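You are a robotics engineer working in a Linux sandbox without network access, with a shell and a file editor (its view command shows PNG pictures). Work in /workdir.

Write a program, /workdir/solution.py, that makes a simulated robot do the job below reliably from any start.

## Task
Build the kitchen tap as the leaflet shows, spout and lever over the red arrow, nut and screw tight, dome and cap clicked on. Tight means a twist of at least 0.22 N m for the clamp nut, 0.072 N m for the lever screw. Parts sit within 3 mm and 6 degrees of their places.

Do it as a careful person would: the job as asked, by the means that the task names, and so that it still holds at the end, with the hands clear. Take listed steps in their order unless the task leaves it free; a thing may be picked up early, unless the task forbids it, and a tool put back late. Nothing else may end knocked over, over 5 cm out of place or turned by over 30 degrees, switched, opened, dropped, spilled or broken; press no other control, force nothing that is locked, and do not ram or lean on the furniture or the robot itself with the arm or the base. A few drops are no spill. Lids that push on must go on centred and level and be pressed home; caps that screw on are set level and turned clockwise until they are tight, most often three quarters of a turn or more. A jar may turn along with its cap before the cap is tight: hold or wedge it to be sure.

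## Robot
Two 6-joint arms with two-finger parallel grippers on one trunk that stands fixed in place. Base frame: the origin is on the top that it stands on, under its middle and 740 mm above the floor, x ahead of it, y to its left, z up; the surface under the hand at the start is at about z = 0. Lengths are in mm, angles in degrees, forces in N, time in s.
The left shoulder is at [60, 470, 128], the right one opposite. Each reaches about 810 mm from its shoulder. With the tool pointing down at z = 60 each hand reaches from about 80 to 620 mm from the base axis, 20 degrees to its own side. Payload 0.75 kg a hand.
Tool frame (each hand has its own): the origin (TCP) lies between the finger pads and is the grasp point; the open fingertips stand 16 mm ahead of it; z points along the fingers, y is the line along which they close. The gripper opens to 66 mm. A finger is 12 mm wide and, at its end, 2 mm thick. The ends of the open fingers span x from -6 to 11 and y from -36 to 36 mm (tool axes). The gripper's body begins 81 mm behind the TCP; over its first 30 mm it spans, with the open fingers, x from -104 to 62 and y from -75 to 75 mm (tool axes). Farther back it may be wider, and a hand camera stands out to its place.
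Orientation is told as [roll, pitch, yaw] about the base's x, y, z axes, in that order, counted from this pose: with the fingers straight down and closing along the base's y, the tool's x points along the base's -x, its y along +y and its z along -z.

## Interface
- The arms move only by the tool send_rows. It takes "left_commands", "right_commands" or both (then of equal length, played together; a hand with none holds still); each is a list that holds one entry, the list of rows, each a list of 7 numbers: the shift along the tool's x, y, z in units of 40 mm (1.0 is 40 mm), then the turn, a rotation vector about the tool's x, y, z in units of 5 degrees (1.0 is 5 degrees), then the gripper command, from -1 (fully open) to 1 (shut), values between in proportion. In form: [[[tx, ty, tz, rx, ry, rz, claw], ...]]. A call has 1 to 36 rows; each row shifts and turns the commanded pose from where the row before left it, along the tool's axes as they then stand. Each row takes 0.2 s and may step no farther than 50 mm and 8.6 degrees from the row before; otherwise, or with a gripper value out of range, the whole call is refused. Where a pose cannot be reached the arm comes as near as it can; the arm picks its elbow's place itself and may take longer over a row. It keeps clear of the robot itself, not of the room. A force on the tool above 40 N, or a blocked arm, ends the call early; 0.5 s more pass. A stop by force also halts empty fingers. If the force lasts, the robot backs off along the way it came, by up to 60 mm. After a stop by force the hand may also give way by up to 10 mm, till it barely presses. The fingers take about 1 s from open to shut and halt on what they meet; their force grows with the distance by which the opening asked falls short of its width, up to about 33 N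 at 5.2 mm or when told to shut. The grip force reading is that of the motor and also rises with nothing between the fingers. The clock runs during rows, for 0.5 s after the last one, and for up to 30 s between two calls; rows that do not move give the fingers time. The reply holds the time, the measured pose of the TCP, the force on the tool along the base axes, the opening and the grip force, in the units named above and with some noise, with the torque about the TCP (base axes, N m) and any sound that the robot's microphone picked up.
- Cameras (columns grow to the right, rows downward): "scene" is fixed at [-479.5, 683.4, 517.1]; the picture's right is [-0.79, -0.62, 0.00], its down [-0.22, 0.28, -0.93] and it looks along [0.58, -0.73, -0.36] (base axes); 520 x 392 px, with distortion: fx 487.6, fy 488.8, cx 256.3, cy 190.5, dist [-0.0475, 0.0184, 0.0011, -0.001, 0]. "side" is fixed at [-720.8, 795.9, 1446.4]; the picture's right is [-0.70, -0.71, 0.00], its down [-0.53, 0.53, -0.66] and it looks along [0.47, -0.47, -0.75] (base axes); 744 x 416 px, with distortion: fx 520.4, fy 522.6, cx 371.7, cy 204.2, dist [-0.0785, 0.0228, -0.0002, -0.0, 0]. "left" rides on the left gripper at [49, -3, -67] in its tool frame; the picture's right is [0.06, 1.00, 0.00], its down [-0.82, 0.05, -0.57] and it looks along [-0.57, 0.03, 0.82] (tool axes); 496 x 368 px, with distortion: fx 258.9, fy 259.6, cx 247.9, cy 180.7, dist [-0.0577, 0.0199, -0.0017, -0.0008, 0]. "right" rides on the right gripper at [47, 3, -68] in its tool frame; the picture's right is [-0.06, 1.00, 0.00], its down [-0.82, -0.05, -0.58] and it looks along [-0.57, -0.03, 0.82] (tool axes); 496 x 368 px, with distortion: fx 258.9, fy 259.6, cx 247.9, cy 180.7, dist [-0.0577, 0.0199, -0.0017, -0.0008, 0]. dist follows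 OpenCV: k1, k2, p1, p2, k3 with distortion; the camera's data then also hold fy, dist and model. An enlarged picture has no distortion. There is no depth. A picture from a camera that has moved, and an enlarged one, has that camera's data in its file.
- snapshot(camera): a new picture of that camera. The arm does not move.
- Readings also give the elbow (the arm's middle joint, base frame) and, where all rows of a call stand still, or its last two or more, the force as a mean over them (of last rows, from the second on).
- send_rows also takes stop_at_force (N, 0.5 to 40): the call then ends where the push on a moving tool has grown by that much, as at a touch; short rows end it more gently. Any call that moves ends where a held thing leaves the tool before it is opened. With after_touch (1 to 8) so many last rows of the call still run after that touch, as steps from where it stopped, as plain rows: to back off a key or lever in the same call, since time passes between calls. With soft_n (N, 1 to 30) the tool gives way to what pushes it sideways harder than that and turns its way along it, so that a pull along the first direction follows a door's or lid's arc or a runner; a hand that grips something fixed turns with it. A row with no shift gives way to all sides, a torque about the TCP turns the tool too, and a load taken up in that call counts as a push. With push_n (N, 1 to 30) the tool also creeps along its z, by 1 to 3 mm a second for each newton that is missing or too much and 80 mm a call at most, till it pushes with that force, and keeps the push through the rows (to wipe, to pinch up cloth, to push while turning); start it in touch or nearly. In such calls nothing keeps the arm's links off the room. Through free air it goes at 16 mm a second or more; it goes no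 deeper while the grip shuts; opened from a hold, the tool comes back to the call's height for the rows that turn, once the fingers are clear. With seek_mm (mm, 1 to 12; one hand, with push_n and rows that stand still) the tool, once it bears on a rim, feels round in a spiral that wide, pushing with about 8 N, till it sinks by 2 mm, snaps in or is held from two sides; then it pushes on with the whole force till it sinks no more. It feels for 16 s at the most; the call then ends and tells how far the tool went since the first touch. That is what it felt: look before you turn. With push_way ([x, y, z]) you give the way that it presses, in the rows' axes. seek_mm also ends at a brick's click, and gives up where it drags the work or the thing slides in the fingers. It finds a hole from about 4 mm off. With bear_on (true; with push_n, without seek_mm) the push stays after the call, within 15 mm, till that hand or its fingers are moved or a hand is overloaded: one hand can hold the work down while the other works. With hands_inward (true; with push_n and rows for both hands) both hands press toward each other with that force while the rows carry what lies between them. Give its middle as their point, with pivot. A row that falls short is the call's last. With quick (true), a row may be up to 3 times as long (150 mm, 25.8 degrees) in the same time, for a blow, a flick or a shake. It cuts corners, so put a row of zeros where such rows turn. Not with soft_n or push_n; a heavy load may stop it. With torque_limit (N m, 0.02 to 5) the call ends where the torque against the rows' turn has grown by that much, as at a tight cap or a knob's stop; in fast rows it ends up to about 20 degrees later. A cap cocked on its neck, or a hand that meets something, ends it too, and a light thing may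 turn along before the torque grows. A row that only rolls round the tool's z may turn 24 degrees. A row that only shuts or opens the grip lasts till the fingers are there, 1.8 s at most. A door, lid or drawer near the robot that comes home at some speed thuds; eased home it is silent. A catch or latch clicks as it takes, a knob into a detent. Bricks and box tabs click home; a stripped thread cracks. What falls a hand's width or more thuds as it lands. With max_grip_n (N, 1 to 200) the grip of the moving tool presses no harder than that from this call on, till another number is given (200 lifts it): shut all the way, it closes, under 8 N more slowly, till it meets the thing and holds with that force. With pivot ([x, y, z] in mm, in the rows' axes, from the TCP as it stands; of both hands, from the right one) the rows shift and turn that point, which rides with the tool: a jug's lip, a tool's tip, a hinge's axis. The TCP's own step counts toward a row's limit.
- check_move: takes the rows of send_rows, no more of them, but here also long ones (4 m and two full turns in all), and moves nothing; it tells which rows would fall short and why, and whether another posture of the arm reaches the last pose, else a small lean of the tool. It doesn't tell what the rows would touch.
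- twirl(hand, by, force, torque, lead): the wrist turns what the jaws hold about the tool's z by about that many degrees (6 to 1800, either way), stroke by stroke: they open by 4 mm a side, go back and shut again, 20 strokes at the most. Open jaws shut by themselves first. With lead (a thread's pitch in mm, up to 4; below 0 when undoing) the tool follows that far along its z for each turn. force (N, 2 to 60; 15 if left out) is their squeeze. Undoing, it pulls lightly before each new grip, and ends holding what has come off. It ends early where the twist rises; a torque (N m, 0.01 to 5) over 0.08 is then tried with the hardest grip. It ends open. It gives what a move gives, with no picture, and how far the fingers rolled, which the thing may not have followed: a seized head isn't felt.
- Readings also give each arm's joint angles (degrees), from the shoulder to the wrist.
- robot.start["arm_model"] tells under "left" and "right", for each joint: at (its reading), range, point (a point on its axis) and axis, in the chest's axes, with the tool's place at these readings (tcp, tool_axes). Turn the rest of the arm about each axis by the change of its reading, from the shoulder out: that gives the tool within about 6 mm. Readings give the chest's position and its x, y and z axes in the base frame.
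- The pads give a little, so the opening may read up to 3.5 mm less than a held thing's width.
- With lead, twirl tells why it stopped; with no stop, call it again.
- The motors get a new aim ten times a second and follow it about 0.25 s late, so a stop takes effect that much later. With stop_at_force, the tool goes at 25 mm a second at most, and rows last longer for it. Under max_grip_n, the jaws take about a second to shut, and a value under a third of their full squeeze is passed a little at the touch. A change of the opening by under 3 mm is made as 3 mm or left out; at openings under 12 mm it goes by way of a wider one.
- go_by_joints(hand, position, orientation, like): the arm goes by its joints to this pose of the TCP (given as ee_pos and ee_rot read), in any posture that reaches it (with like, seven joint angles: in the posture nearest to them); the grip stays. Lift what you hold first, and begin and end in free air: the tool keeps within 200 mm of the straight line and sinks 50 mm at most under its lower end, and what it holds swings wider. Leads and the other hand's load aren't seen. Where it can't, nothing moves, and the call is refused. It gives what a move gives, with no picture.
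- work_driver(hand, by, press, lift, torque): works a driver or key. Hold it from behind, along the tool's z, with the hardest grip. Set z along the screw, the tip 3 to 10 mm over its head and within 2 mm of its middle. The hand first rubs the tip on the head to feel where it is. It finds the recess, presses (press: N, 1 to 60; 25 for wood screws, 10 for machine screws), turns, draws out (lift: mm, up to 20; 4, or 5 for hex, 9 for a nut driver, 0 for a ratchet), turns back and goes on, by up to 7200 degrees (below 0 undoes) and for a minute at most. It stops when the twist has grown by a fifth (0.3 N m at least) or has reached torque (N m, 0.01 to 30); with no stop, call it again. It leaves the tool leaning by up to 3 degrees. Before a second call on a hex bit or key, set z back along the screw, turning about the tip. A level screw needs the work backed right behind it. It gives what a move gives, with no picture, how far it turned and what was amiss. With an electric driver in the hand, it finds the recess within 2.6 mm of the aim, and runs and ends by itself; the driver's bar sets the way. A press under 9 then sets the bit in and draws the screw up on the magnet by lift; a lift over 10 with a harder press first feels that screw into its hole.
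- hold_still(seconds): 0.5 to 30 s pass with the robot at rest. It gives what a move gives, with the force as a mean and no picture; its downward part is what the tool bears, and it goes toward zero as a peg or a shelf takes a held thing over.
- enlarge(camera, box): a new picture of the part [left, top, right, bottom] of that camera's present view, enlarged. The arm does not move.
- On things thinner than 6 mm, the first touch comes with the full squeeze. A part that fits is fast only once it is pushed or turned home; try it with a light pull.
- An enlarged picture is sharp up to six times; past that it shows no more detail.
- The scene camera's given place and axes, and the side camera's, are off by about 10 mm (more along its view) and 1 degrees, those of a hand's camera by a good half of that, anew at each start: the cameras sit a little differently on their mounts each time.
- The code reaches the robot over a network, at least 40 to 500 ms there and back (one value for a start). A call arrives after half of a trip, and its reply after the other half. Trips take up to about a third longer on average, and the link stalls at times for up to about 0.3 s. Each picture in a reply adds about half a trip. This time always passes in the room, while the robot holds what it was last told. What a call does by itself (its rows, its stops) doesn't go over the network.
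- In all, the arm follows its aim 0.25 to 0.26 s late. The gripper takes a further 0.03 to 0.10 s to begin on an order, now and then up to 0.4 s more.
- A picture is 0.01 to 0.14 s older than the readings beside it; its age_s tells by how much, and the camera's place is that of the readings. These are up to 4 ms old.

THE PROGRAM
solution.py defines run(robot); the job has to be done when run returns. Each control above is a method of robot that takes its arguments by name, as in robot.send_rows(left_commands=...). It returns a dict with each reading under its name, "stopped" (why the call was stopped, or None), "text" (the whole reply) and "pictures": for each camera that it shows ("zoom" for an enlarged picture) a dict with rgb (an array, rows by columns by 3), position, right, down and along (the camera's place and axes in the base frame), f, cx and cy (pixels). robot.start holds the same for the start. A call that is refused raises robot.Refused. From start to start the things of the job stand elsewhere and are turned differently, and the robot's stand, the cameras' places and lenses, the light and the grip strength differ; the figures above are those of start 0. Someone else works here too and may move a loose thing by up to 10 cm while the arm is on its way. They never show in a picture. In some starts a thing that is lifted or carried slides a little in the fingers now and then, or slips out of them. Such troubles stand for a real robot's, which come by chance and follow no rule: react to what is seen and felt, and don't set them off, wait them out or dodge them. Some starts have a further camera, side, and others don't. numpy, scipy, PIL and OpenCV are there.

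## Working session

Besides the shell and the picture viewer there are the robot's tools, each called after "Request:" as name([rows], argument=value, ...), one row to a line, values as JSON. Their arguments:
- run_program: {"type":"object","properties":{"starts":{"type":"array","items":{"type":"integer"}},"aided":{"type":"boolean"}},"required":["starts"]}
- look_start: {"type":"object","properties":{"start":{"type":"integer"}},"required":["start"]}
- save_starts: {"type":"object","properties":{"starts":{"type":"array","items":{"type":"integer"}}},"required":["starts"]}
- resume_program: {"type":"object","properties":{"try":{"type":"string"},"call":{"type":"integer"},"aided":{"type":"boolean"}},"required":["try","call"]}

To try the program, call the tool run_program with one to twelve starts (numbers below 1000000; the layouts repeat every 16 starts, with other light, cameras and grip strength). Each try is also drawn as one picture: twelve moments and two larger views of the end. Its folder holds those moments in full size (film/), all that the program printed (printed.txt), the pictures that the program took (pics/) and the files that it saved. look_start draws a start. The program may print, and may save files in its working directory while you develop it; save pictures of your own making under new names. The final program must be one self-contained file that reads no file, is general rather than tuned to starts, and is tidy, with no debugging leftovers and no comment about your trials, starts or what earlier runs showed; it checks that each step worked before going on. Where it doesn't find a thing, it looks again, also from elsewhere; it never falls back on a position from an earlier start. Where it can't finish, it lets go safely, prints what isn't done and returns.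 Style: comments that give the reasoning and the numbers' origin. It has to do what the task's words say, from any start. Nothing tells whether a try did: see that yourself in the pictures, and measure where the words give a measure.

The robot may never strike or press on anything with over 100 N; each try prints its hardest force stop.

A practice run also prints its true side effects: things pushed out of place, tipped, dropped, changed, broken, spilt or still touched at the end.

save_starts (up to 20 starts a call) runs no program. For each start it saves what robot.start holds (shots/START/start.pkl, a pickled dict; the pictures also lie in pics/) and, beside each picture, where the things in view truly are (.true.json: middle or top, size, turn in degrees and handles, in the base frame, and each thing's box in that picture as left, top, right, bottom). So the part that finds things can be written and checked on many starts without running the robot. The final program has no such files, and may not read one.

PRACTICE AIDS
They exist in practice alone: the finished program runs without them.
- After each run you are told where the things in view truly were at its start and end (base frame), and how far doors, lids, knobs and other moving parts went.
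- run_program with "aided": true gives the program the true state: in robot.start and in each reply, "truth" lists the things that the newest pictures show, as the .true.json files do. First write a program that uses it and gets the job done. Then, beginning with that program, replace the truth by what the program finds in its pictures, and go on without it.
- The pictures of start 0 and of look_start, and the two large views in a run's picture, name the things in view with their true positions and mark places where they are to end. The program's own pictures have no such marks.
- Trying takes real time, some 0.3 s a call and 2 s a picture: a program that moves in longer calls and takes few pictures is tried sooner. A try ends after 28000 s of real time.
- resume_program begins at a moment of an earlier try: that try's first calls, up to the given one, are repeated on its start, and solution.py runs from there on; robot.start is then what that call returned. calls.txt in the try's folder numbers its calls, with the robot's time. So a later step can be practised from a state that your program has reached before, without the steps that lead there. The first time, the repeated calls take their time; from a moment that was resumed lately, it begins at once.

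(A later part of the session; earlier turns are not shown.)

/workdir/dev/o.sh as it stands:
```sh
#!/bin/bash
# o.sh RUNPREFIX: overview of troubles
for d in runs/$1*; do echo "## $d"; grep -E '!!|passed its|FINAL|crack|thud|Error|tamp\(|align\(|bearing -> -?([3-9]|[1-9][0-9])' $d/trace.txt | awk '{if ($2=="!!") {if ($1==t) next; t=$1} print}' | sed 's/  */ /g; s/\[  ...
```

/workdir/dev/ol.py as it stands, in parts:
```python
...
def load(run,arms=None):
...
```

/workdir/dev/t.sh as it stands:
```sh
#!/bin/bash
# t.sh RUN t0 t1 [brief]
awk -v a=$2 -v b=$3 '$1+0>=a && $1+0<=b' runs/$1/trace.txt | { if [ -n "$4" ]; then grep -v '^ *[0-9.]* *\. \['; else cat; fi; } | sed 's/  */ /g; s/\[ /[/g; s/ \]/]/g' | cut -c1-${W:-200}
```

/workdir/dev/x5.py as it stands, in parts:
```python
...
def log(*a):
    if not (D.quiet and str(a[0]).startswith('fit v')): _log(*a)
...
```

```bash
cd /workdir && dev/o.sh 025
```

```text
## runs/025_start52
1430.3 FINAL {'clamp nut': 0.331, 'screw': 0.101} []
## runs/025_start55
1461.7 FINAL {'clamp nut': 0.328, 'screw': 0.103} []
## runs/025_start57
1510.2 FINAL {'clamp nut': 0.361, 'screw': 0.087} []
## runs/025_start58
1666.5 FINAL {'clamp nut': 0.368, 'screw': 0.091} []
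## runs/025_start61
 289.7 !! relook the base ring is not where it was
 392.4 >> send_rows heard: thud | stopped in row 28 (left hand): the held thing left the tool; 
 392.4 !! put_on the left arm was stopped on its way: stopped in row 28 (left hand): the held thing left the tool; 
2103.3 FINAL {} ['the spout is nowhere to be seen']
## runs/025_start62
 346.8 !! relook the spout has turned
 577.7 !! set_down the left arm cannot get there
 626.4 !! set_down the clamp nut does not get down to the bench
 673.0 !! relook the clamp nut has turned
 745.4 !! put_on the clamp nut is not in the fingers
1838.6 FINAL {} ['the clamp nut is nowhere to be seen']
## runs/025_start69
2406.8 !! tighten the screw turns but does not get tight
3077.2 FINAL {'clamp nut': 0.339, 'screw': 0.088} []
## runs/025_start70
1121.1 !! take the left hand met something on its way down
1595.2 bearing -> -3.36
1626.8 FINAL {'clamp nut': 0.374, 'screw': 0.116} []
## runs/025_start76
 280.0 !! take the base ring is not in the fingers
 344.1 !! relook the spout has turned
 923.0 !! take the screw is not in the fingers
1467.8 >> send_rows heard: thud | stopped in row 11 (right hand): the held thing left the tool; 
1467.8 !! set_down the right arm was stopped on its way: stopped in row 11 (right hand): the held thing left the tool; 
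1554.8 tamp(cap) #1353
1577.6 tamp(cap) #1373
1595.7 >> send_rows stopped in row 1 (left hand): the force on the tool passed its limit at 40 N 
1601.5 tamp(cap) #1395
3730.4 FINAL {'clamp nut': 0.356, 'screw': 0.101} ['the cap is nowhere to be seen']
## runs/025_start85
1627.6 tamp(cap) #1448
1658.2 bearing -> -4.09
1687.7 FINAL {'clamp nut': 0.341, 'screw': 0.091} []
```

```bash
cd /workdir && dev/t.sh 025_start61 340 420 1; ls runs/025_start61 runs/025_start61/film; cat src/46_parts.py
```

```text
 343.2 sink 119.0 n 11 miss [0.4 0.4 -0.2] [0. -0. -0.] F [2. -2. 2.]
 356.7 sink 55.0 n 14 miss [0.2 -0.1 0.8] [-0.1 0. 0.] F [1. -1. 3.]
 361.5 sink 48.0 n 5 miss [-0. 0.1 -1.] [-0. 0.1 -0.1] F [1. -1. 10.]
 361.5 let_go(left,45) #229
 364.2 grip [66.] w 66.1 F [-1. 3. 1.] tip [280.4 9.6 50.7]
 369.0 fit v118 base ring Fit([279.9 11.8 49.4] h90.5 l0.4 s0.80 n76)
 369.0 RESULT base ring [0.2 -0.3 -0.6] h-0.0 l0.4 ([280.0, 11.0, 55.0], -171.0, 0, [50.0, 60.0]) 
 369.0 ===== spout ([400.0, 134.0, 28.0], -83.0, 14, [-39.0, 95.0]) #234
 369.0 locate(spout) #234
 369.0 locate -> True
 369.0 take(left,spout,[-0. -3.7 57.3] h90.0 l180.0) #234
 373.2 relook(left,spout) #235
 373.2 BEST v119 spout Fit([388.1 226.7 5.4] h-82.7 l13.6 s0.88 n122) mark [389. 215.4 52.1] true ([400.0, 134.0, 28.0], -83.0, 14, [-39.0, 95.0]) [('spou', 0.88)]
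 378.9 settle True 4 [-0.6 -0.5 -1.6] [-0.2 -0. 0.1]
 381.7 sink 46.3 n 3 miss [-0.6 -0.1 0.8] [-0.1 -0.1 0.1] F [1. -1. 3.]
 383.5 grip [0.] 200 w 49.7 F [1. -1. 3.] tip [385. 216.3 44.8]
 385.1 fit v120 spout Fit([383.2 231. 32.] h-83.0 l15.0 s0.96 n106)
 385.1 hold change [-0.2 0.1 -0.1 -0.4 -0.2 0.1] w 49.7 true ([396.0, 138.0, 53.0], -83.0, 15, [-17.0, 122.0])
 385.1 put_on(spout) #246
 392.4 >> send_rows heard: thud | stopped in row 28 (left hand): the held thing left the tool; the commanded pose is now the measured one
 392.4 !! put_on the left arm was stopped on its way: stopped in row 28 (left hand): the held thing left the tool; the commanded pose is now the measured one
 392.4 recover() #247
 392.4 ===== spout ([380.0, 297.0, 20.0], 0.0, 95, [-17.0, 56.0]) #247
 392.4 locate(spout) #247
 395.0 search(.,.,.,(0,50.00)) #253
 411.9 search(.,.,.,(0,50.00)) #277
runs/025_start61:
calls.txt
film
film.png
log.pkl
pics
printed.txt
solution.py
state.pkl
trace.txt

runs/025_start61/film:
00_0s.png
01_50s.png
02_101s.png
03_192s.png
04_309s.png
05_483s.png
06_734s.png
07_911s.png
08_1122s.png
09_1390s.png
10_1718s.png
11_2103s.png


# ---------------------------------------------------------------- the parts

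class Prism:
    """A piece of a part, upright in its own frame: round (a radius) or flat-sided (corners).

    edges names those that show well. A chrome wall mirrors the bench, so its foot does not.
    """

    def __init__(self, section, low, high, edges, mix=ANY, hole=False, frame=np.eye(4)):
        self.low, self.high, self.edges, self.mix, self.hole, self.frame = low, high, edges, mix, hole, frame
        self.radius = section if np.isscalar(section) else None
        self.corners = compass(np.arange(0, 360, 15)) * section if self.radius else section
        sides = np.roll(self.corners, -1, 0) - self.corners
        self.normals = unit(np.cross(sides, Z))
        if self.radius:
            angles = np.linspace(0, 360, 20 + 4 * int(section / 3), endpoint=False)
            self.rim = compass(angles) * section, compass(angles + 90), compass(angles)
        else:
            counts = np.clip(np.linalg.norm(sides, axis=1) / 3, 4, 40).astype(int)
            which, part = np.array([(k, (i + 0.5) / n) for k, n in enumerate(counts) for i in range(n)]).T
            which = which.astype(int)
            self.rim = self.corners[which] + sides[which] * part[:, None], unit(sides)[which], self.normals[which]

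    @property
    def hull(self):
        return apply(self.frame, np.vstack([self.corners + Z * self.low, self.corners + Z * self.high]))

    def skin(self):
        """Points all over its wall and top."""
        heights = np.linspace(self.low, self.high, 2 + int((self.high - self.low) / 4))
        return apply(self.frame, np.vstack([self.rim[0] + Z * height for height in heights]
                                           + [self.rim[0] * share + Z * self.high for share in np.arange(0, 1, 0.125)]))

    def holds(self, points):
        """Which points are inside; a margin of 0.15 mm keeps an edge from hiding itself."""
        local, margin = apply(inv(self.frame), points), -0.15 if self.hole else 0.15
        inside = (local[:, 2] > self.low + margin) & (local[:, 2] < self.high - margin)
        if self.radius:
            inside &= local[:, 0] ** 2 + local[:, 1] ** 2 < (self.radius - margin) ** 2
        else:
            inside[inside] = (local[inside] @ self.normals.T < (self.corners * self.normals).sum(1) - margin).all(1)
        return inside

    def outline(self, eye):
        eye, outline = apply(inv(self.frame), eye), Outline()
        points, along, outward = self.rim
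        for name, height, facing in (("top", self.high, eye[2] > self.high), ("foot", self.low, eye[2] < self.low)):
            if name in self.edges:
                side = -outward if self.hole else outward
                between_faces = (((eye - points) * side).sum(1) > 0) == facing
                outline.add(points + Z * height, along, side, np.where(between_faces[:, None], ANY, self.mix))
        if "sides" in self.edges:
            count = int(np.clip((self.high - self.low) / min(2.5, (self.radius or 9) / 2.5), 4, 24))
            if self.radius:
                outline.flanks(self.radius, self.low, self.high, eye, self.mix, count)
            else:
                facing = ((eye - self.corners) * self.normals).sum(1) > 0
                for corner in self.corners[facing != np.roll(facing, 1)]:
                    outline.line(corner + Z * self.low, corner + Z * self.high, corner - self.corners.mean(0),
                                 self.mix, count)
        outline.rows[:, :3] = outline.rows[:, :3] @ self.frame[:3, :3].T
        outline.rows[:, 0] += self.frame[:3, 3]
        return outline


def box(back, front, side):
    return np.array([(front, side, 0), (back, side, 0), (back, -side, 0), (front, -side, 0)], float)


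def twelve_sided(radius):
    return compass(np.arange(15, 360, 30)) * radius


SIGHT_STEPS = np.r_[0.6, np.arange(1.5, 30, 1.5), np.arange(30, 120, 3)]


class Part:
    """A part in the frame it has on the tap: the origin under its hub, x along the arrow."""

    def __init__(self, name, pieces, seat, entry, grip, yaws=range(0, 360, 15), period=0, detail=0.25, rests=((0, 0),)):
        self.name, self.pieces = name, pieces
        self.seat, self.entry = seat, entry  # the origin's height when home, and where it first meets the tap
        self.span, self.waist, self.bite = grip  # its width and height where gripped; how far the tips reach past
        self.yaws = yaws  # the turns at which it can be gripped
        self.period = period  # the turn after which it looks the same again; 0 for a round part
        self.detail = detail  # mm to a pixel for fitting it
        self.rests = [shift(Z * height) @ turn(Y * tilt) for height, tilt in rests]  # how it can lie on the bench
        self.mark = Z * (-5 if rests[0][1] > 45 else pieces[0].high)  # what it is sought by: its top, or its middle
        self.solids = [piece.hull for piece in pieces if not piece.hole]
        self.corners = np.vstack(self.solids)
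        self.skin = np.vstack([piece.skin() for piece in pieces if not piece.hole])
        self.skin = self.skin[np.unique(np.round(self.skin / 3), axis=0, return_index=True)[1]]

    def holds(self, points):
        inside = np.zeros(len(points), bool)
        for piece in self.pieces:
            inside[piece.holds(points)] = not piece.hole
        return inside

    def hides(self, points, eye):
        sight = points[:, None] + unit(eye - points)[:, None] * SIGHT_STEPS[:, None]
        return self.holds(sight.reshape(-1, 3)).reshape(sight.shape[:2]).any(1)

    def outline(self, eye):
        outline = Outline()
        outline.rows = np.concatenate([piece.outline(eye).rows for piece in self.pieces if piece.edges])
        return outline.keep(~self.hides(outline.points, eye))


BODY = Prism(BODY_RADIUS, SLAB_TOP, BODY_TOP, "")
SLAB = Prism(box(SLAB_BACK, SLAB_FRONT, SLAB_SIDE), 0, SLAB_TOP, "")
BASE_RING = Part("base ring", [
    Prism(28.0, 0, 10, "top"), Prism(22.6, 9.4, 10, "top", hole=True), Prism(21.45, 0, 9.15, "top", hole=True),
], seat=50, entry=124, grip=(54, 7, 4.5))
SPOUT = Part("spout", [
    Prism(25.9, 0, 48, "top"), Prism(9.5, 30, 175, "sides", frame=shift(Z * 16) @ turn(Y * 71.5)),
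    Prism(10, 52, 80, "", frame=shift(X * 181)), Prism(21.3, 0, 48, "top", hole=True),
], seat=59, entry=124, grip=(50, 45, 3.5), yaws=(90, 270), period=360, detail=0.35, rests=((6.3, 14), (0, 0)))
SLIP_RING = Part("slip ring", [
    Prism(26.0, 0, 5, "top foot"), Prism(21.4, 0, 5, "top", hole=True),
], seat=107, entry=124, grip=(50, 4.5, 3.5), rests=((0, 0), (12, 0)))
CARTRIDGE = Part("cartridge", [
    Prism(17.5, 0, 33.5, "top foot sides"), Prism(12.1, 33.5, 48, "top foot sides"),
    Prism(box(-4.75, 4.75, 4.75), 48, 66, "top foot sides", YELLOW),
    Prism(box(-20.5, -17, 3), 23, 33, "top foot sides", RED),
], seat=91, entry=124, grip=(24, 42, 5), period=360)
NUT = Part("clamp nut", [
    Prism(twelve_sided(24.4), 0, 14, "top foot sides", YELLOW), Prism(twelve_sided(13.35), 0, 14, "top", hole=True),
], seat=115, entry=124, grip=(47, 8, 5), yaws=range(0, 360, 30), period=30)
DOME = Part("dome", [
    Prism(27.9, 0, 17.9, "top"), Prism(24.8, 17, 23, "top"), Prism(14.3, 0, 25, "top", hole=True),
], seat=111.5, entry=129, grip=(54, 13, 5))
LEVER = Part("lever", [
    Prism(18.5, 0, 16.5, ""), Prism(17.6, 16, 18, "top"), Prism(box(17, 84.7, 8), 7, 13, "top"),
    Prism(box(17, 82.2, 5.6), 12, 15.5, "top"), Prism(2.8, 0, 18, "top", hole=True),
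], seat=144, entry=157, grip=(37, 10, 5), yaws=(0, 30, 150, 180, 210, 330), period=360, rests=((1.9, 6), (0, 0)))
SCREW = Part("screw", [
    Prism(4.3, 0, 3, "foot sides"), Prism(3.55, 2.8, 4.1, "top"), Prism(2.3, -13.1, 0, "sides"),
    Prism(1.85, -13.8, -13.1, "foot"),
], seat=162, entry=171.3, grip=(8.6, 1.5, 2.6), yaws=(0, 12, -12), rests=((4.2, 80),))
CAP = Part("cap", [Prism(10.95, 0, 8.5, "top foot sides")], seat=162, entry=166, grip=(22, 6.5, 4), detail=0.18)
PARTS = [BASE_RING, SPOUT, SLIP_RING, CARTRIDGE, NUT, DOME, LEVER, SCREW, CAP]  # in the leaflet's order


def before(part):
    return PARTS[:PARTS.index(part)]


def built_on(part):
    """The part together with what is on the tap before it, which hides some of its edges."""
    under = [(BODY, 0)] + [(piece, other.seat) for other in before(part) for piece in other.pieces if not piece.hole]
    whole = copy.copy(part)
    whole.pieces = part.pieces + [Prism(piece.radius or piece.corners, piece.low, piece.high, "",
                                        frame=shift(Z * (seat - part.seat)) @ piece.frame) for piece, seat in under]
    return whole


def fit_part(view, part, guesses, reach, spread):
    """The pose near any of the guesses at which the part's outline best matches the picture."""
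    coarse, fine = (Overlay(v, v.camera, part.outline, v.fingers(part))
                    for v in (view.reduced(guesses[0][:3, 3], part.detail * k) for k in (3, 1)))
    starts = sorted((coarse.slide(T, reach) + (T,) for T in guesses), key=lambda start: -start[1])[:3]
    fits = [refine([fine], refine([coarse], T, guess, spread, (3, 2)).pose, guess, spread) for T, _, guess in starts]
    return max(fits + [refine([fine], guesses[0], guesses[0], spread)], key=worth)


def worth(fit):
    return fit.count * fit.share


def fit_on_tap(view, part, home):
    """The part's pose on the tap, where it may have stuck at any height above its seat."""
    rises = np.arange(-2, min(part.entry - part.seat, 30) + 4, 2)
    turns = [turn(Z * yaw) @ turn(Y * droop) for yaw in (range(-12, 13, 4) if part.period else (0,))
             for droop in ((0, 4) if part is LEVER else (0,))]  # the lever droops till its screw is tight
    guesses = [shift(Z * rise) @ home @ turned for rise in rises for turned in turns]
    return fit_part(view, built_on(part), [home] + guesses, 1.5, [3, 3, 10, 1, 1, 3])
```

```bash
cd /workdir && cat src/60_room.py src/70_cell.py
```

```text
# ---------------------------------------------------------------- keeping clear of things

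@functools.lru_cache(None)
def hand_balls(opening):
    """The hand as balls (x, y, z, radius); those far from the tips are padded, since they stray more."""
    balls = [(55, 0, -75, 18), (35, 0, -80, 14), (-50, 0, -125, 22), (-100, 12, -127, 36), (-100, -12, -127, 36)]
    balls += [(0, y, -97, 24) for y in range(-60, 61, 20)] + [(0, 0, z, 42) for z in (-125, -160, -200)]
    for back in (1, 4, 8, 13, 19, 27, 37, 49, 62, 76):
        (far, inner, z), _, (near, outer, _), _ = finger_section(opening, back)
        near, half = near + 0.13 * back, (outer - inner) / 2
        for x in np.linspace(far + half, near - half, 4):
            balls += [(x, side * (inner + half), z, half + 0.07 * back) for side in (1, -1)]
    return np.array(balls, float)


def arm_balls(arm, q, opening, load=None):
    """Centres and radii of balls round the forearm, the hand and the points that it carries."""
    links = arm.chain.links(q + arm.zeros)
    elbow, wrist = (apply(arm.base @ links[k], arm.chain.points[k]) for k in (2, 4))
    balls = hand_balls(round(opening))
    if load is not None:
        balls = np.vstack([balls, np.c_[load, np.ones(len(load))]])
    centres = apply(arm.base @ links[-1] @ arm.chain.tool, balls[:, :3])
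    return np.vstack([centres, np.linspace(elbow, wrist, 10)]), np.r_[balls[:, 3], np.full(10, 38)]


def load_of(part, held):
    return None if part is None else apply(held, part.skin[::max(1, len(part.skin) // 150)])


class Room:
    """Everything that an arm must not touch, as a cloud of points over the bench."""

    def __init__(self, cloud):
        self.tree = cKDTree(cloud)

    def distance(self, points, limit=80):
        return np.minimum(self.tree.query(points, distance_upper_bound=limit)[0], limit)

    def gap(self, arm, q, opening, load=None, bench=True):
        centres, radii = arm_balls(arm, q, opening, load)
        free = self.distance(centres) - radii
        above = (centres[:, 2] - radii)[bench | (radii > 6)]  # fingertips have to come down to the bench
        return min(free.min(), above.min())

    def gap_along(self, arm, path, load):
        gaps = []
        for a, b in zip(path, path[1:]):
            count = 2 + int(np.abs(b - a) @ [10, 10, 8, 4, 4, 2] / 25)  # mm that the hand moves per degree
            gaps += [self.gap(arm, q, arm.width, load) for q in np.linspace(a, b, count)]
        return min(gaps)

    def route(self, arm, end):
        """Up, across and down, at the lowest height that leaves room for the arm's 20 mm of play."""
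        load, routes = load_of(arm.part, arm.held), []
        for height in (0, 110, 160, 210, 250, 290, 330, 380):
            up, down = raised(arm, arm.q, height), raised(arm, end, height)[::-1]
            gap = min(self.gap_along(arm, [up[-1], down[0]], load),
                      self.gap_along(arm, [arm.q] + up, load) + 22, self.gap_along(arm, down + [end], load) + 22)
            routes.append((gap - height / 100, up[1:] + down))
            if gap > 22:
                return routes[-1][1]
        gap, path = max(routes, key=lambda route: route[0])
        if gap < 4:
            raise Trouble(f"the {arm.side} arm has no clear way")
        return path


def raised(arm, q, height, step=40):
    """Joint angles from q up to a height: straight up while that is in reach, then by the shoulder."""
    path = [q]
    while len(path) < 12 and (T := arm.tool_at(path[-1]))[2, 3] < height - 5:
        rise = min(step, height - T[2, 3])
        q = arm.solve(shift(Z * rise) @ T)
        path.append(path[-1] - SHOULDER * rise / 9 if q is None else q)
    return path


def effort(a, b):
    """Roughly the seconds between two postures."""
    return (np.abs(a - b) * [1.6, 1.6, 1.3, 1, 1, 1]).max() / 36


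def attitude(yaw, pitch=0.0):
    """Fingers down, turned by yaw; a positive pitch swings them towards the camera's side."""
    return turn(Z * yaw) @ DOWN @ turn(Y * pitch)


def viewpoints(arm, target, distance, pitch):
    """Postures that have the target in the upper half of the picture, where the fingers never are."""
    sight = apply(arm.mount, distance * unit(np.array([0, -0.2, 1])))
    for yaw in range(0, 360, 15):
        q = arm.solve(shift(target) @ attitude(yaw, pitch) @ shift(-sight), spare=6)
        if q is not None and q[2] > 30 and abs(q[3]) < 80:
            yield q


PLUMB = 24  # the pitch at which such a viewpoint is straight above its target


# ---------------------------------------------------------------- the two arms on their bench

# Spots from above which the hand cameras, between them, see all of the bench that is in reach.
LOOKOUTS = np.array([(x, side * y) for side in (1, -1)
                     for x, y in ((400, 110), (190, 90), (130, 260), (390, 320), (540, 230))])


def grid(xs, ys, zs):
    return np.stack(np.meshgrid(xs, ys, zs, indexing="ij"), -1).reshape(-1, 3).astype(float)


def robot_cloud(arms):
    """The post in the middle, which leans backwards, and the arms' feet."""
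    pieces = [Prism(52, 0, 50, ""), Prism(40, 50, 120, ""), Prism(22, 0, 500, "", frame=shift(Z * 100) @ turn(Y * -15))]
    for arm in arms:
        foot = shift(arm.chain.shoulder * [1, 1, 0])
        pieces += [Prism(radius, 0, height, "", frame=foot) for radius, height in ((108, 8), (68, 85), (55, 170))]
    return np.vstack([piece.skin()[::2] for piece in pieces])


class Cell:
    """What is known of the bench, and how the arms get about on it."""

    def __init__(self, robot):
        self.robot = robot
        self.arms = [Arm(robot, "left"), Arm(robot, "right")]
        self.body = robot_cloud(self.arms)
        # Until the bench has been seen, the hands stay as high as they start, and higher over its far end.
        ys = np.arange(-600, 600, 20)
        self.clutter = np.vstack([grid(np.arange(0, 520, 20), ys, 215), grid(np.arange(520, 800, 20), ys, 270)])
        self.calibration = self.busy = None
        self.places, self.last_seen = {}, {}  # the pose of each part found; where a missing one was
        self.overviews, self.details = [], []

    @property
    def stand(self):
        return self.calibration.stand

    def nearest(self, place):
        return sorted(self.arms, key=lambda arm: np.linalg.norm(arm.chain.shoulder - place))

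    def other(self, arm):
        return self.arms[arm is self.arms[0]]

    def home(self, part):
        return self.stand @ shift(Z * part.seat)

    def room(self, but=None, built=(), at_tap=False, clutter=True):
        """What is in the way, but for one part; with some parts as if built on, or without the tap's column."""
        places = self.places | {part: self.home(part) for part in built}
        cloud = np.vstack([self.body] + [self.clutter] * clutter
                          + [apply(T, part.skin) for part, T in places.items() if part is not but])
        if self.calibration:  # the slab is sunk a little, so that fingertips can come down on it
            cloud = np.vstack([cloud, apply(self.stand, np.vstack([SLAB.skin() - 3 * Z, BODY.skin()]))])
        if at_tap:
            cloud = cloud[np.linalg.norm(cloud[:, :2] - self.stand[:2, 3], axis=1) > np.where(cloud[:, 2] > 52, 31, 60)]
        return Room(cloud)

    def drive(self, arm, q):
        if arm is not self.busy:  # a stop of one arm also resets the other one's command
            self.busy = arm
            arm.resync()
        arm.follow(self.room().route(arm, q))

    def park(self, arm):
        """Fold an arm up in front of its own shoulder, out of the other one's way."""
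        parked = np.array([8.0, -22, 0, 0, 0, 0]) + [0, 0, 95, 0, 100, 0]
        if np.abs(arm.q - parked)[:3].max() > 8:
            self.drive(arm, parked)

    def travel(self, arm, q):
        if arm.tool_at(q)[1, 3] * np.sign(arm.chain.shoulder[1]) < 380:
            self.park(self.other(arm))
        self.drive(arm, q)

    def clear_viewpoints(self, arm, target, distances, pitches):
        """Viewpoints with room for the arm, in the order of these pitches and distances, then by nearness."""
        room, load = self.room(), load_of(arm.part, arm.held)
        for pitch, distance in itertools.product(pitches, distances):
            for q in sorted(viewpoints(arm, target, distance, pitch), key=lambda q: effort(q, arm.q)):
                if room.gap(arm, q, FULL_OPENING, load) > 25:
                    yield q

    def face(self, target, distances, pitches):
        """Take an arm to where it sees the target. Returns that arm, or None."""
        for arm in self.nearest(target):
            for q in self.clear_viewpoints(arm, target, distances, pitches):
                arm.opening = FULL_OPENING
                self.travel(arm, q)
                return arm
        return None

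    def tour(self, arm, target, distances, pitches, count):
        """Whole pictures of a target, from postures as unlike each other as can be."""
        options = np.array(list(self.clear_viewpoints(arm, target, distances, pitches)))
        chosen = [arm.q]
        for _ in range(min(count, len(options))):
            apart = np.linalg.norm((options[:, None] - chosen) * [3, 2, 1.5, 1, 1.5, 0.6], axis=2).min(1)
            chosen.append(options[apart.argmax()])
        for q in sorted(chosen[1:], key=lambda q: q[5] * -np.sign(arm.q[5])):
            self.travel(arm, q)
            yield arm.picture((0, 0), (1, 1))

    def scan(self, spots):
        """From high over each spot, keep one whole picture, and return four enlarged enough to show a screw."""
        details = []
        for spot in spots:
            if arm := self.face(np.r_[spot, 0], (365, 400), PLUMB + np.array([0, -8, 8, -18, 18])):
                self.overviews.append(arm.picture((0, 0), (1, 1)))
                details += [arm.picture(corner, np.add(corner, 0.46)) for corner in itertools.product((0.07, 0.47), (0, 0.4))]
        return details

    def views_of_red(self):
        """Further pictures of each red patch so far, from several sides."""
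        for middle in [middle for view in self.overviews for middle in red_patches(view)]:
            yield from self.tour(self.nearest(middle)[0], middle, (330,), (PLUMB, 8), 3)

    def find_stand(self):
        for view in itertools.chain(self.overviews, self.views_of_red()):
            found = spot_stand(view)
            if found is not None:
                self.calibration = Calibration(self.arms, pose(rot(Z * heading(found)), found[:3, 3] * [1, 1, 0]))
                self.calibration.add_stand(view, 30)
                return
        raise Trouble("the stand with the tap body is nowhere in sight")

    def calibrate(self, arm, distances, pitches, count):
        good = 0
        for overview in self.tour(arm, apply(self.stand, Z * 80), distances, pitches, count):
            self.overviews.append(overview)
            view = arm.look(apply(self.stand, np.vstack([SLAB.hull[4:], BODY.hull])), 25 if good < 2 else 8)
            good += self.calibration.add_stand(view, 70 if good < 3 else 20)

    def get_bearings(self):
        self.details = self.scan(LOOKOUTS)
        self.find_stand()
        for arm in self.arms[::-1]:
            any(self.calibration.add_fingers(view, 36) for view in self.overviews if view.arm is arm)
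            for _ in range(4):
                if self.calibration.add_fingers(arm.look(apply(arm.tool, finger_outline(arm.width).points), 4), 8):
                    break
                self.calibrate(arm, (300, 360), (-10, 10, 30), 1)
            self.calibrate(arm, (280, 340, 400), (-15, 0, 15, 30), 6)
```

```bash
cd /workdir && dev/t.sh 025_start61 383 395; sed -n '246,250p' runs/025_start61/calls.txt | cut -c1-300; cat dev/dbg.py dev/aid.py dev/tr.py dev/x5.py | head -220
```

```text
 383.5 grip [0.] 200 w 49.7 F [1. -1. 3.] tip [385. 216.3 44.8]
 385.1 fit v120 spout Fit([383.2 231. 32.] h-83.0 l15.0 s0.96 n106)
 385.1 hold change [-0.2 0.1 -0.1 -0.4 -0.2 0.1] w 49.7 true ([396.0, 138.0, 53.0], -83.0, 15, [-17.0, 122.0])
 385.1 put_on(spout) #246
 392.4 >> send_rows heard: thud | stopped in row 28 (left hand): the held thing left the tool; the commanded pose is now the measured one
 392.4 !! put_on the left arm was stopped on its way: stopped in row 28 (left hand): the held thing left the tool; the commanded pose is now the measured one
 392.4 recover() #247
 392.4 ===== spout ([380.0, 297.0, 20.0], 0.0, 95, [-17.0, 56.0]) #247
 392.4 locate(spout) #247
 395.0 search(.,.,.,(0,50.00)) #253
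246 392.4 s send_rows
247 395.0 s send_rows
248 395.2 s enlarge
249 395.6 s enlarge
250 395.9 s enlarge

# ======== development only ========
import pickle, os, time, traceback
np.set_printoptions(precision=2, suppress=True, linewidth=220)
class D:
    f = None; clock = 0; n = 0; truth = {}; depth = 0; L = []; views = []; calls = 0; cell = None; text = ''; snaps = {}
def log(*a):
    if D.f is None: D.f = open('trace.txt', 'w')
    print(f'{D.clock:6.1f}', ' ' * D.depth, *a, file=D.f, flush=True)
def r1(v): return np.round(np.asarray(v, float), 1)
def ps(T): return f'{r1(T[:3, 3])} h{heading(T):.1f} l{lean(T):.1f}'
class Log:
    def __init__(s, robot):
        s.r = robot; s.start = robot.start; s.Refused = robot.Refused; s.add('start', {}, robot.start)
    def add(s, name, kw, r):
        q = {k: v for k, v in r.items() if k not in ('pictures', 'text')}
        q['pictures'] = {c: {k: v for k, v in p.items() if k != 'rgb'} for c, p in r.get('pictures', {}).items()}
        D.L.append((name, kw, q)); D.clock = r.get('clock', D.clock); D.calls += 1
        for t in r.get('truth', []): D.truth[t['name']] = t
        if name not in ('start', 'enlarge', 'snapshot'):
            ex = [l for l in r['text'].split('\n') if not l.startswith(('left_', 'right_', 'chest', 'clock', 'stops so')) and 'joints allow' not in l]
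            if ex: log('>>', name, ' | '.join(ex)[:420])
    def __getattr__(s, name):
        def f(**kw):
            c = D.cell
            if c: D.snaps[D.calls] = dict({a.side: (a.aim.copy(), a.opening, a.part and a.part.name, a.held) for a in c.arms}, places={p.name: T for p, T in c.places.items()}, done=[p.name for p in c.done])
            r = getattr(s.r, name)(**kw); s.add(name, kw, r); return r
        return f
def short(a):
    if isinstance(a, Arm): return a.side
    if isinstance(a, Part): return a.name
    if isinstance(a, Fit): return f'Fit({ps(a.pose)} s{a.share:.2f} n{a.count})'
    if isinstance(a, np.ndarray): return ps(a) if a.shape == (4, 4) else str(r1(a)) if a.size < 8 else '..'
    if isinstance(a, (float, np.floating)): return f'{a:.2f}'
    if isinstance(a, (int, bool, str, np.bool_, np.integer, type(None))): return str(a)
    if isinstance(a, tuple) and len(a) < 4: return '(' + ','.join(short(x) for x in a) + ')'
    return '.'
def trace(cls, *names, enter=True):
    for name in names:
        def make(fn, name):
            def g(self, *a, **k):
                head = f'{name}({",".join(short(x) for x in a)})'
                if enter: log(head, f'#{D.calls}'); D.depth += 1
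                try: r = fn(self, *a, **k)
                except Trouble as e: log('!!', name, e); raise
                finally: D.depth -= enter
                if not enter: log(head, '->', short(r))
                elif r is not None: log(name, '->', short(r))
                return r
            return g
        if hasattr(cls, name): setattr(cls, name, make(getattr(cls, name), name))
def draw(view, outline, T, camera=None, hidden=None, text='', im=None):
    o = Overlay(view, view.camera if camera is None else camera, outline, view.fingers() if hidden is None else hidden)
    im = view.rgb[:, :, ::-1].copy() if im is None else im
    _, at, _, _ = o.lay(T); _, found, _, cl = o.match(T, 2)
    for a, f, c in zip(at, found, cl): cv2.circle(im, tuple(np.round(a * 8).astype(int)), 7, (0, 255, 0) if c > 0 and np.linalg.norm(a - f) < 1.5 else (255, 0, 255), -1, cv2.LINE_AA, 3)
    cv2.putText(im, text, (3, 360), 0, .45, (0, 0, 255))
    return im
_picture = Arm.picture
def picture(self, *a):
    v = _picture(self, *a); v.index = len(D.views)
    D.views.append(dict(side=self.side, q=v.q, width=v.width, f=v.f, centre=v.centre, clock=D.clock, truth=dict(D.truth), part=self.part and self.part.name, held=self.held))
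    return v
Arm.picture = picture
_fit_part = fit_part
def fit_part(view, part, *a, **k):
    fit = _fit_part(view, part, *a, **k)
    log(f'fit v{view.index}', part.name, short(fit)); D.views[view.index].setdefault('fits', []).append((part.name, fit.pose, fit.share, fit.count))
    return fit
_nudge = Arm.nudge
def nudge(self, move, twist=(0, 0, 0), point=TIP, *a, **k):
    before = apply(self.tool, point); r = _nudge(self, move, twist, point, *a, **k)
    log('.', r1(move), r1(twist), 'got', r1(apply(self.tool, point) - before), 'at', r1(apply(self.tool, point)), 'F', np.round(self.force), 'M', np.round(self.moment, 2), 'w', self.width)
    return r
Arm.nudge = nudge
_settle = Arm.settle
def settle(self, T, point=TIP, *a, **k):
    n = D.calls; r = _settle(self, T, point, *a, **k); m = self.miss(T, point)
    log('settle', r, D.calls - n, r1(m[0]), r1(m[1])); return r
Arm.settle = settle
trace(Calibration, 'add_stand', 'add_fingers', enter=False)
def save():
    c = D.cell
    pickle.dump(D.L, open('log.pkl', 'wb'))
    pickle.dump(dict(snaps=D.snaps, overviews=[v.index for v in c.overviews], details=[v.index for v in c.details], views=D.views, errors={a.side: a.errors for a in c.arms}, stand=c.calibration and c.stand, clutter=c.clutter,
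                     places={p.name: T for p, T in c.places.items()}), open('state.pkl', 'wb'))
_init = Cell.__init__
def init(self, robot): D.cell = self; _init(self, robot)
Cell.__init__ = init
real_run = globals().get('run')
def run(robot):
    t = time.process_time()
    try: main(Log(robot))
    except Exception: log(traceback.format_exc()); print("CRASH", traceback.format_exc()[-100:])
    finally: log('cpu', round(time.process_time() - t)); save()
NAMES = {'base ring': (BASE_RING, (0, 0, 5)), 'tap spout': (SPOUT, (83, 0, 42.5)), 'slip ring': (SLIP_RING, (0, 0, 2.7)), 'tap cartridge': (CARTRIDGE, (-1.5, 0, 33)),
         'clamp nut': (NUT, (0, 0, 7)), 'dome cover': (DOME, (0, 0, 12.3)), 'tap lever': (LEVER, (33, 0, 9)), 'lever screw': (SCREW, (0, 0, -5)), 'lever cap': (CAP, (0, 0, 5.2))}
def true_pose(t): return shift(t['centre']) @ turn(Z * (t['yaw'] + 180)) @ turn(Y * t['tilt']) @ shift(-np.array(NAMES[t['name']][1], float))
def refresh(c):
    c.robot.snapshot(camera='scene'); D.views.append(dict(side='scene', clock=D.clock))
    for n, (p, _) in NAMES.items():
        if p not in c.fitted and n in D.truth: c.places[p] = true_pose(D.truth[n])
def tr(part):
    t = [D.truth.get(n) for n, (p, _) in NAMES.items() if p is part][0]
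    return t and (t['centre'], wrap(t['yaw'] + 180), t['tilt'], t['foot_top_z'])
def aided_survey(c):
    for n, (p, _) in NAMES.items():
        if n in D.truth: c.places[p] = true_pose(D.truth[n])
    d = np.array(D.truth['cross screwdriver']['centre']) * [1, 1, 0]; t = D.truth['leaflet']; s = c.stand[:3, 3]
    leaf = grid(np.arange(-210, 211, 8), 0, np.arange(0, 266, 8)); leaf[:, 1] = -97 + leaf[:, 2] * 0.5
    c.clutter = np.vstack([apply(shift(np.array(t['centre']) * [1, 1, 0]) @ turn(Z * t['yaw']), leaf), Prism(20, 0, 212, '').skin() + d, Prism(box(-22, 22, 45), 0, 70, '').skin() + d,
        Prism(box(-22, 22, 45), 0, 25, '').skin() + d + [0, 45, 0], Prism(box(-20, 20, 20), 0, 52, '').skin() + s + [65, 350, 0], Prism(box(-14, 14, 28), 0, 10, '').skin() + s + [-60, 260, 0]])
def peek(c, point=None, r=70):
    """the fixed scene camera, enlarged on the tap"""
    p = c.robot.start['pictures']['scene']; d = (apply(c.stand, Z * 130) if point is None else point) - p['position']; z = d @ p['along']
    u = np.array([p['cx'] + p['f'] * (d @ p['right']) / z, p['cy'] + p['f'] * (d @ p['down']) / z]); h = max(r * p['f'] / z, 33) * np.array([1.33, 1]); S = np.array(p['rgb'].shape[1::-1])
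    u = np.clip(u, h, S - h); c.robot.enlarge(camera='scene', box=[int(v) for v in (*(u - h), *(u + h))]); D.views.append(dict(side='scene', clock=D.clock)); log('peek', len(D.views) - 1)
def quick_scan():
    def scan(self, arm, spots):
        for spot in spots:
            self.travel(arm, next(self.clear_viewpoints(arm, np.r_[spot, 0], (365, 400), (24, 16)))); self.overviews.append(arm.picture((0, 0), (1, 1)))
    Cell.scan = scan
trace(Job, 'take', 'bring', 'set_down', 'let_go', 'put_on', 'tighten', 'straddle', 'pull_tight', 'recover', 'locate', 'tamp', 'align')
trace(Arm, 'press')
_poise = Arm.poise
def poise(self, T, point):
    n = D.calls; _poise(self, T, point); m = self.miss(T, point); log('poise', r1(apply(T, point)[2]), 'n', D.calls - n, 'miss', r1(m[0]), r1(m[1]), 'F', np.round(self.force))
Arm.poise = poise
_grip = Arm.grip
def grip(self, *a, **k): _grip(self, *a, **k); log('grip', r1(a), k.get('max_grip_n', ''), 'w', self.width, 'F', np.round(self.force), 'tip', r1(apply(self.tool, TIP * Z)))
Arm.grip = grip
_sink = Arm.sink
def sink(self, T, point, step, force):
    n = D.calls; r = _sink(self, T, point, step, force); m = self.miss(T, point)
    log('sink', r1(apply(T, point)[2]), 'n', D.calls - n, 'miss', r1(m[0]), r1(m[1]), 'F', np.round(self.force)); return r
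Arm.sink = sink
_roll = Arm.roll
def roll(self, a, *b, **k):
    r = _roll(self, a, *b, **k); log('roll' if abs(a) > 5 else '. [roll]', r1(a), 'q6', r1(self.q[5]), 'tw', round(self.twist, 3), 'tip', r1(apply(self.tool, TIP * Z) - D.cell.stand[:3, 3]), 'F', np.round(self.force), 'w', self.width); return r
Arm.roll = roll
_ch = Handling.check_hold
def check_hold(self, arm):
    h = arm.held; r = _ch(self, arm); log('hold change', r1(to_six(inv(h) @ arm.held)), 'w', arm.width, 'true', tr(arm.part)); return r
Handling.check_hold = check_hold
_measure = Job.measure
def measure(self, part):
    try: r = _measure(self, part); log('RESULT', part.name, ps(r), tr(part), self.fitter.heard); return r
    except Trouble: log('RESULT', part.name, 'none', tr(part)); raise
Job.measure = measure
_install = Job.install
def install(self, part): log('=====', part.name, tr(part), f'#{D.calls}'); return _install(self, part)
Job.install = install
trace(Job, 'inspect', 'search', 'survey', 'relook', 'point', 'bearing', 'put_aside', 'clear_away', 'map_bench', 'stand_back')
D.quiet = 0
_log = log
def log(*a):
    if not (D.quiet and str(a[0]).startswith('fit v')): _log(*a)
_bo, _fl, _wh, _id = best_of, fit_lying, with_heading, identify
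def fit_lying(*a):
    D.quiet += 1
    try: return _fl(*a)
    finally: D.quiet -= 1
def best_of(view, fits):
    D.quiet += 1
    try: p, f = _bo(view, fits)
    finally: D.quiet -= 1
    D.views[view.index]['fits'] = [(p.name, f.pose, f.share, f.count)]
    log(f'BEST v{view.index}', p.name, short(f), 'mark', r1(apply(f.pose, p.mark)), 'true', tr(p), [(q.name[:4], round(float(g.share), 2)) for q, g in sorted(fits, key=lambda i: -i[1].share)[:3]])
    return p, f
def with_heading(view, part, T):
    D.quiet += 1
    try: r = _wh(view, part, T)
    finally: D.quiet -= 1
    if part.period == 360: log('heading', short(r))
    return r
_lg = Job.let_go
def let_go(c, arm, *a):
    if D.truth and arm.part in (SCREW, CAP) and arm.tool[2, 3] > 100: arm.look([apply(c.stand, Z * 168)], 22); log('pic', len(D.views) - 1, tr(arm.part))
    _lg(c, arm, *a)
Job.let_go = let_go
_st = Job.straddle
def straddle(c, part, T):
    _st(c, part, T)
    if D.truth and part is SCREW: c.fitter.look([c.home(part)[:3, 3] + Z * 5], 25); log('pic', len(D.views) - 1, tr(part))
Job.straddle = straddle
def main(robot):
    real_run(robot); log('FINAL', [tr(p) for p in (SPOUT, LEVER, SCREW, CAP)], {p.name: round(float(t), 3) for p, t in D.cell.twists.items()}, D.cell.faults)
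```

View /workdir/runs/025_start61/film/05_483s.png

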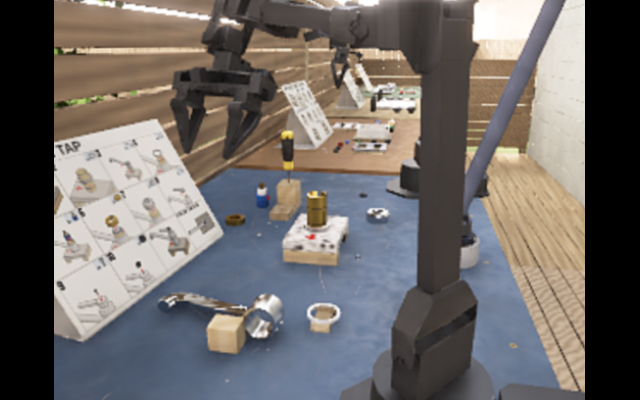

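```bash
cd /workdir && export OMP_NUM_THREADS=1 && cat > dev/slips.py <<'E'
import pickle,glob,sys,numpy as np
np.set_printoptions(precision=1,suppress=True,linewidth=200)
for d in sorted(glob.glob('runs/0[12]*')):
    try: L=pickle.load(open(d+'/log.pkl','rb'))
    except Exception as e: continue
    for i,(n,kw,r) in enumerate(L):
        s=r.get('stopped')
        if s and 'left the tool' in s:
            side='left' if 'left hand' in s else 'right'
            p=L[i-1][2]
            # time of grip
            j=i-1
            while j>0 and not (L[j][0]=='send_rows' and side+'_commands' in L[j][1] and L[j][1][side+'_commands'][0][0][6]<0.99): j-=1
            print(d[5:],i,r['clock'],s[:28],'from',np.array(p[side+'_ee_pos']),'w',p[side+'_width'],'to',np.array(r[side+'_ee_pos']),'since grip %.1f'%(r['clock']-L[j+1][2]['clock']), 'rows',len(kw.get(side+'_commands',[[]])[0]), r.get('heard'))
E
python3 dev/slips.py; grep -h 'is not in the fingers' runs/02*/trace.txt | grep -c . ; grep 'is not in the fingers' runs/02*/trace.txt | sed 's/  */ /g' | cut -c1-110
```

```text
014_start19 144 217.3 stopped in row 5 (left hand) from [301.5 152.2  62.1] w 49.8 to [299.8 153.6 102.1] since grip 2.3 rows 5 None
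13
runs/022_start28/trace.txt: 353.6 !! take the cartridge is not in the fingers
runs/023_start19/trace.txt: 223.6 !! take the base ring is not in the fingers
runs/023_start23/trace.txt: 221.1 !! take the base ring is not in the fingers
runs/023_start34/trace.txt:1821.3 !! take the cap is not in the fingers
runs/023_start34/trace.txt:1821.3 !! bring the cap is not in the fingers
runs/023_start45/trace.txt: 459.5 !! take the cartridge is not in the fingers
runs/023_start45/trace.txt: 459.5 !! bring the cartridge is not in the fingers
runs/024_start49/trace.txt: 482.4 !! take the cartridge is not in the fingers
runs/024_start63/trace.txt: 286.4 !! take the base ring is not in the fingers
runs/025_start62/trace.txt: 745.4 !! put_on the clamp nut is not in the fingers
runs/025_start76/trace.txt: 280.0 !! take the base ring is not in the fingers
runs/025_start76/trace.txt: 923.0 !! take the screw is not in the fingers
runs/025_start76/trace.txt: 923.0 !! bring the screw is not in the fingersTraceback (most recent call last):
  File "/workdir/dev/slips.py", line 14, in <module>
    print(d[5:],i,r['clock'],s[:28],'from',np.array(p[side+'_ee_pos']),'w',p[side+'_width'],'to',np.array(r[side+'_ee_pos']),'since grip %.1f'%(r['clock']-L[j+1][2]['clock']), 'rows',len(kw.get(side+'_commands',[[]])[0]), r.get('heard'))
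                                                                                                                                                           ~~~~~~~~~^^^^^^^^^
KeyError: 'clock'
```

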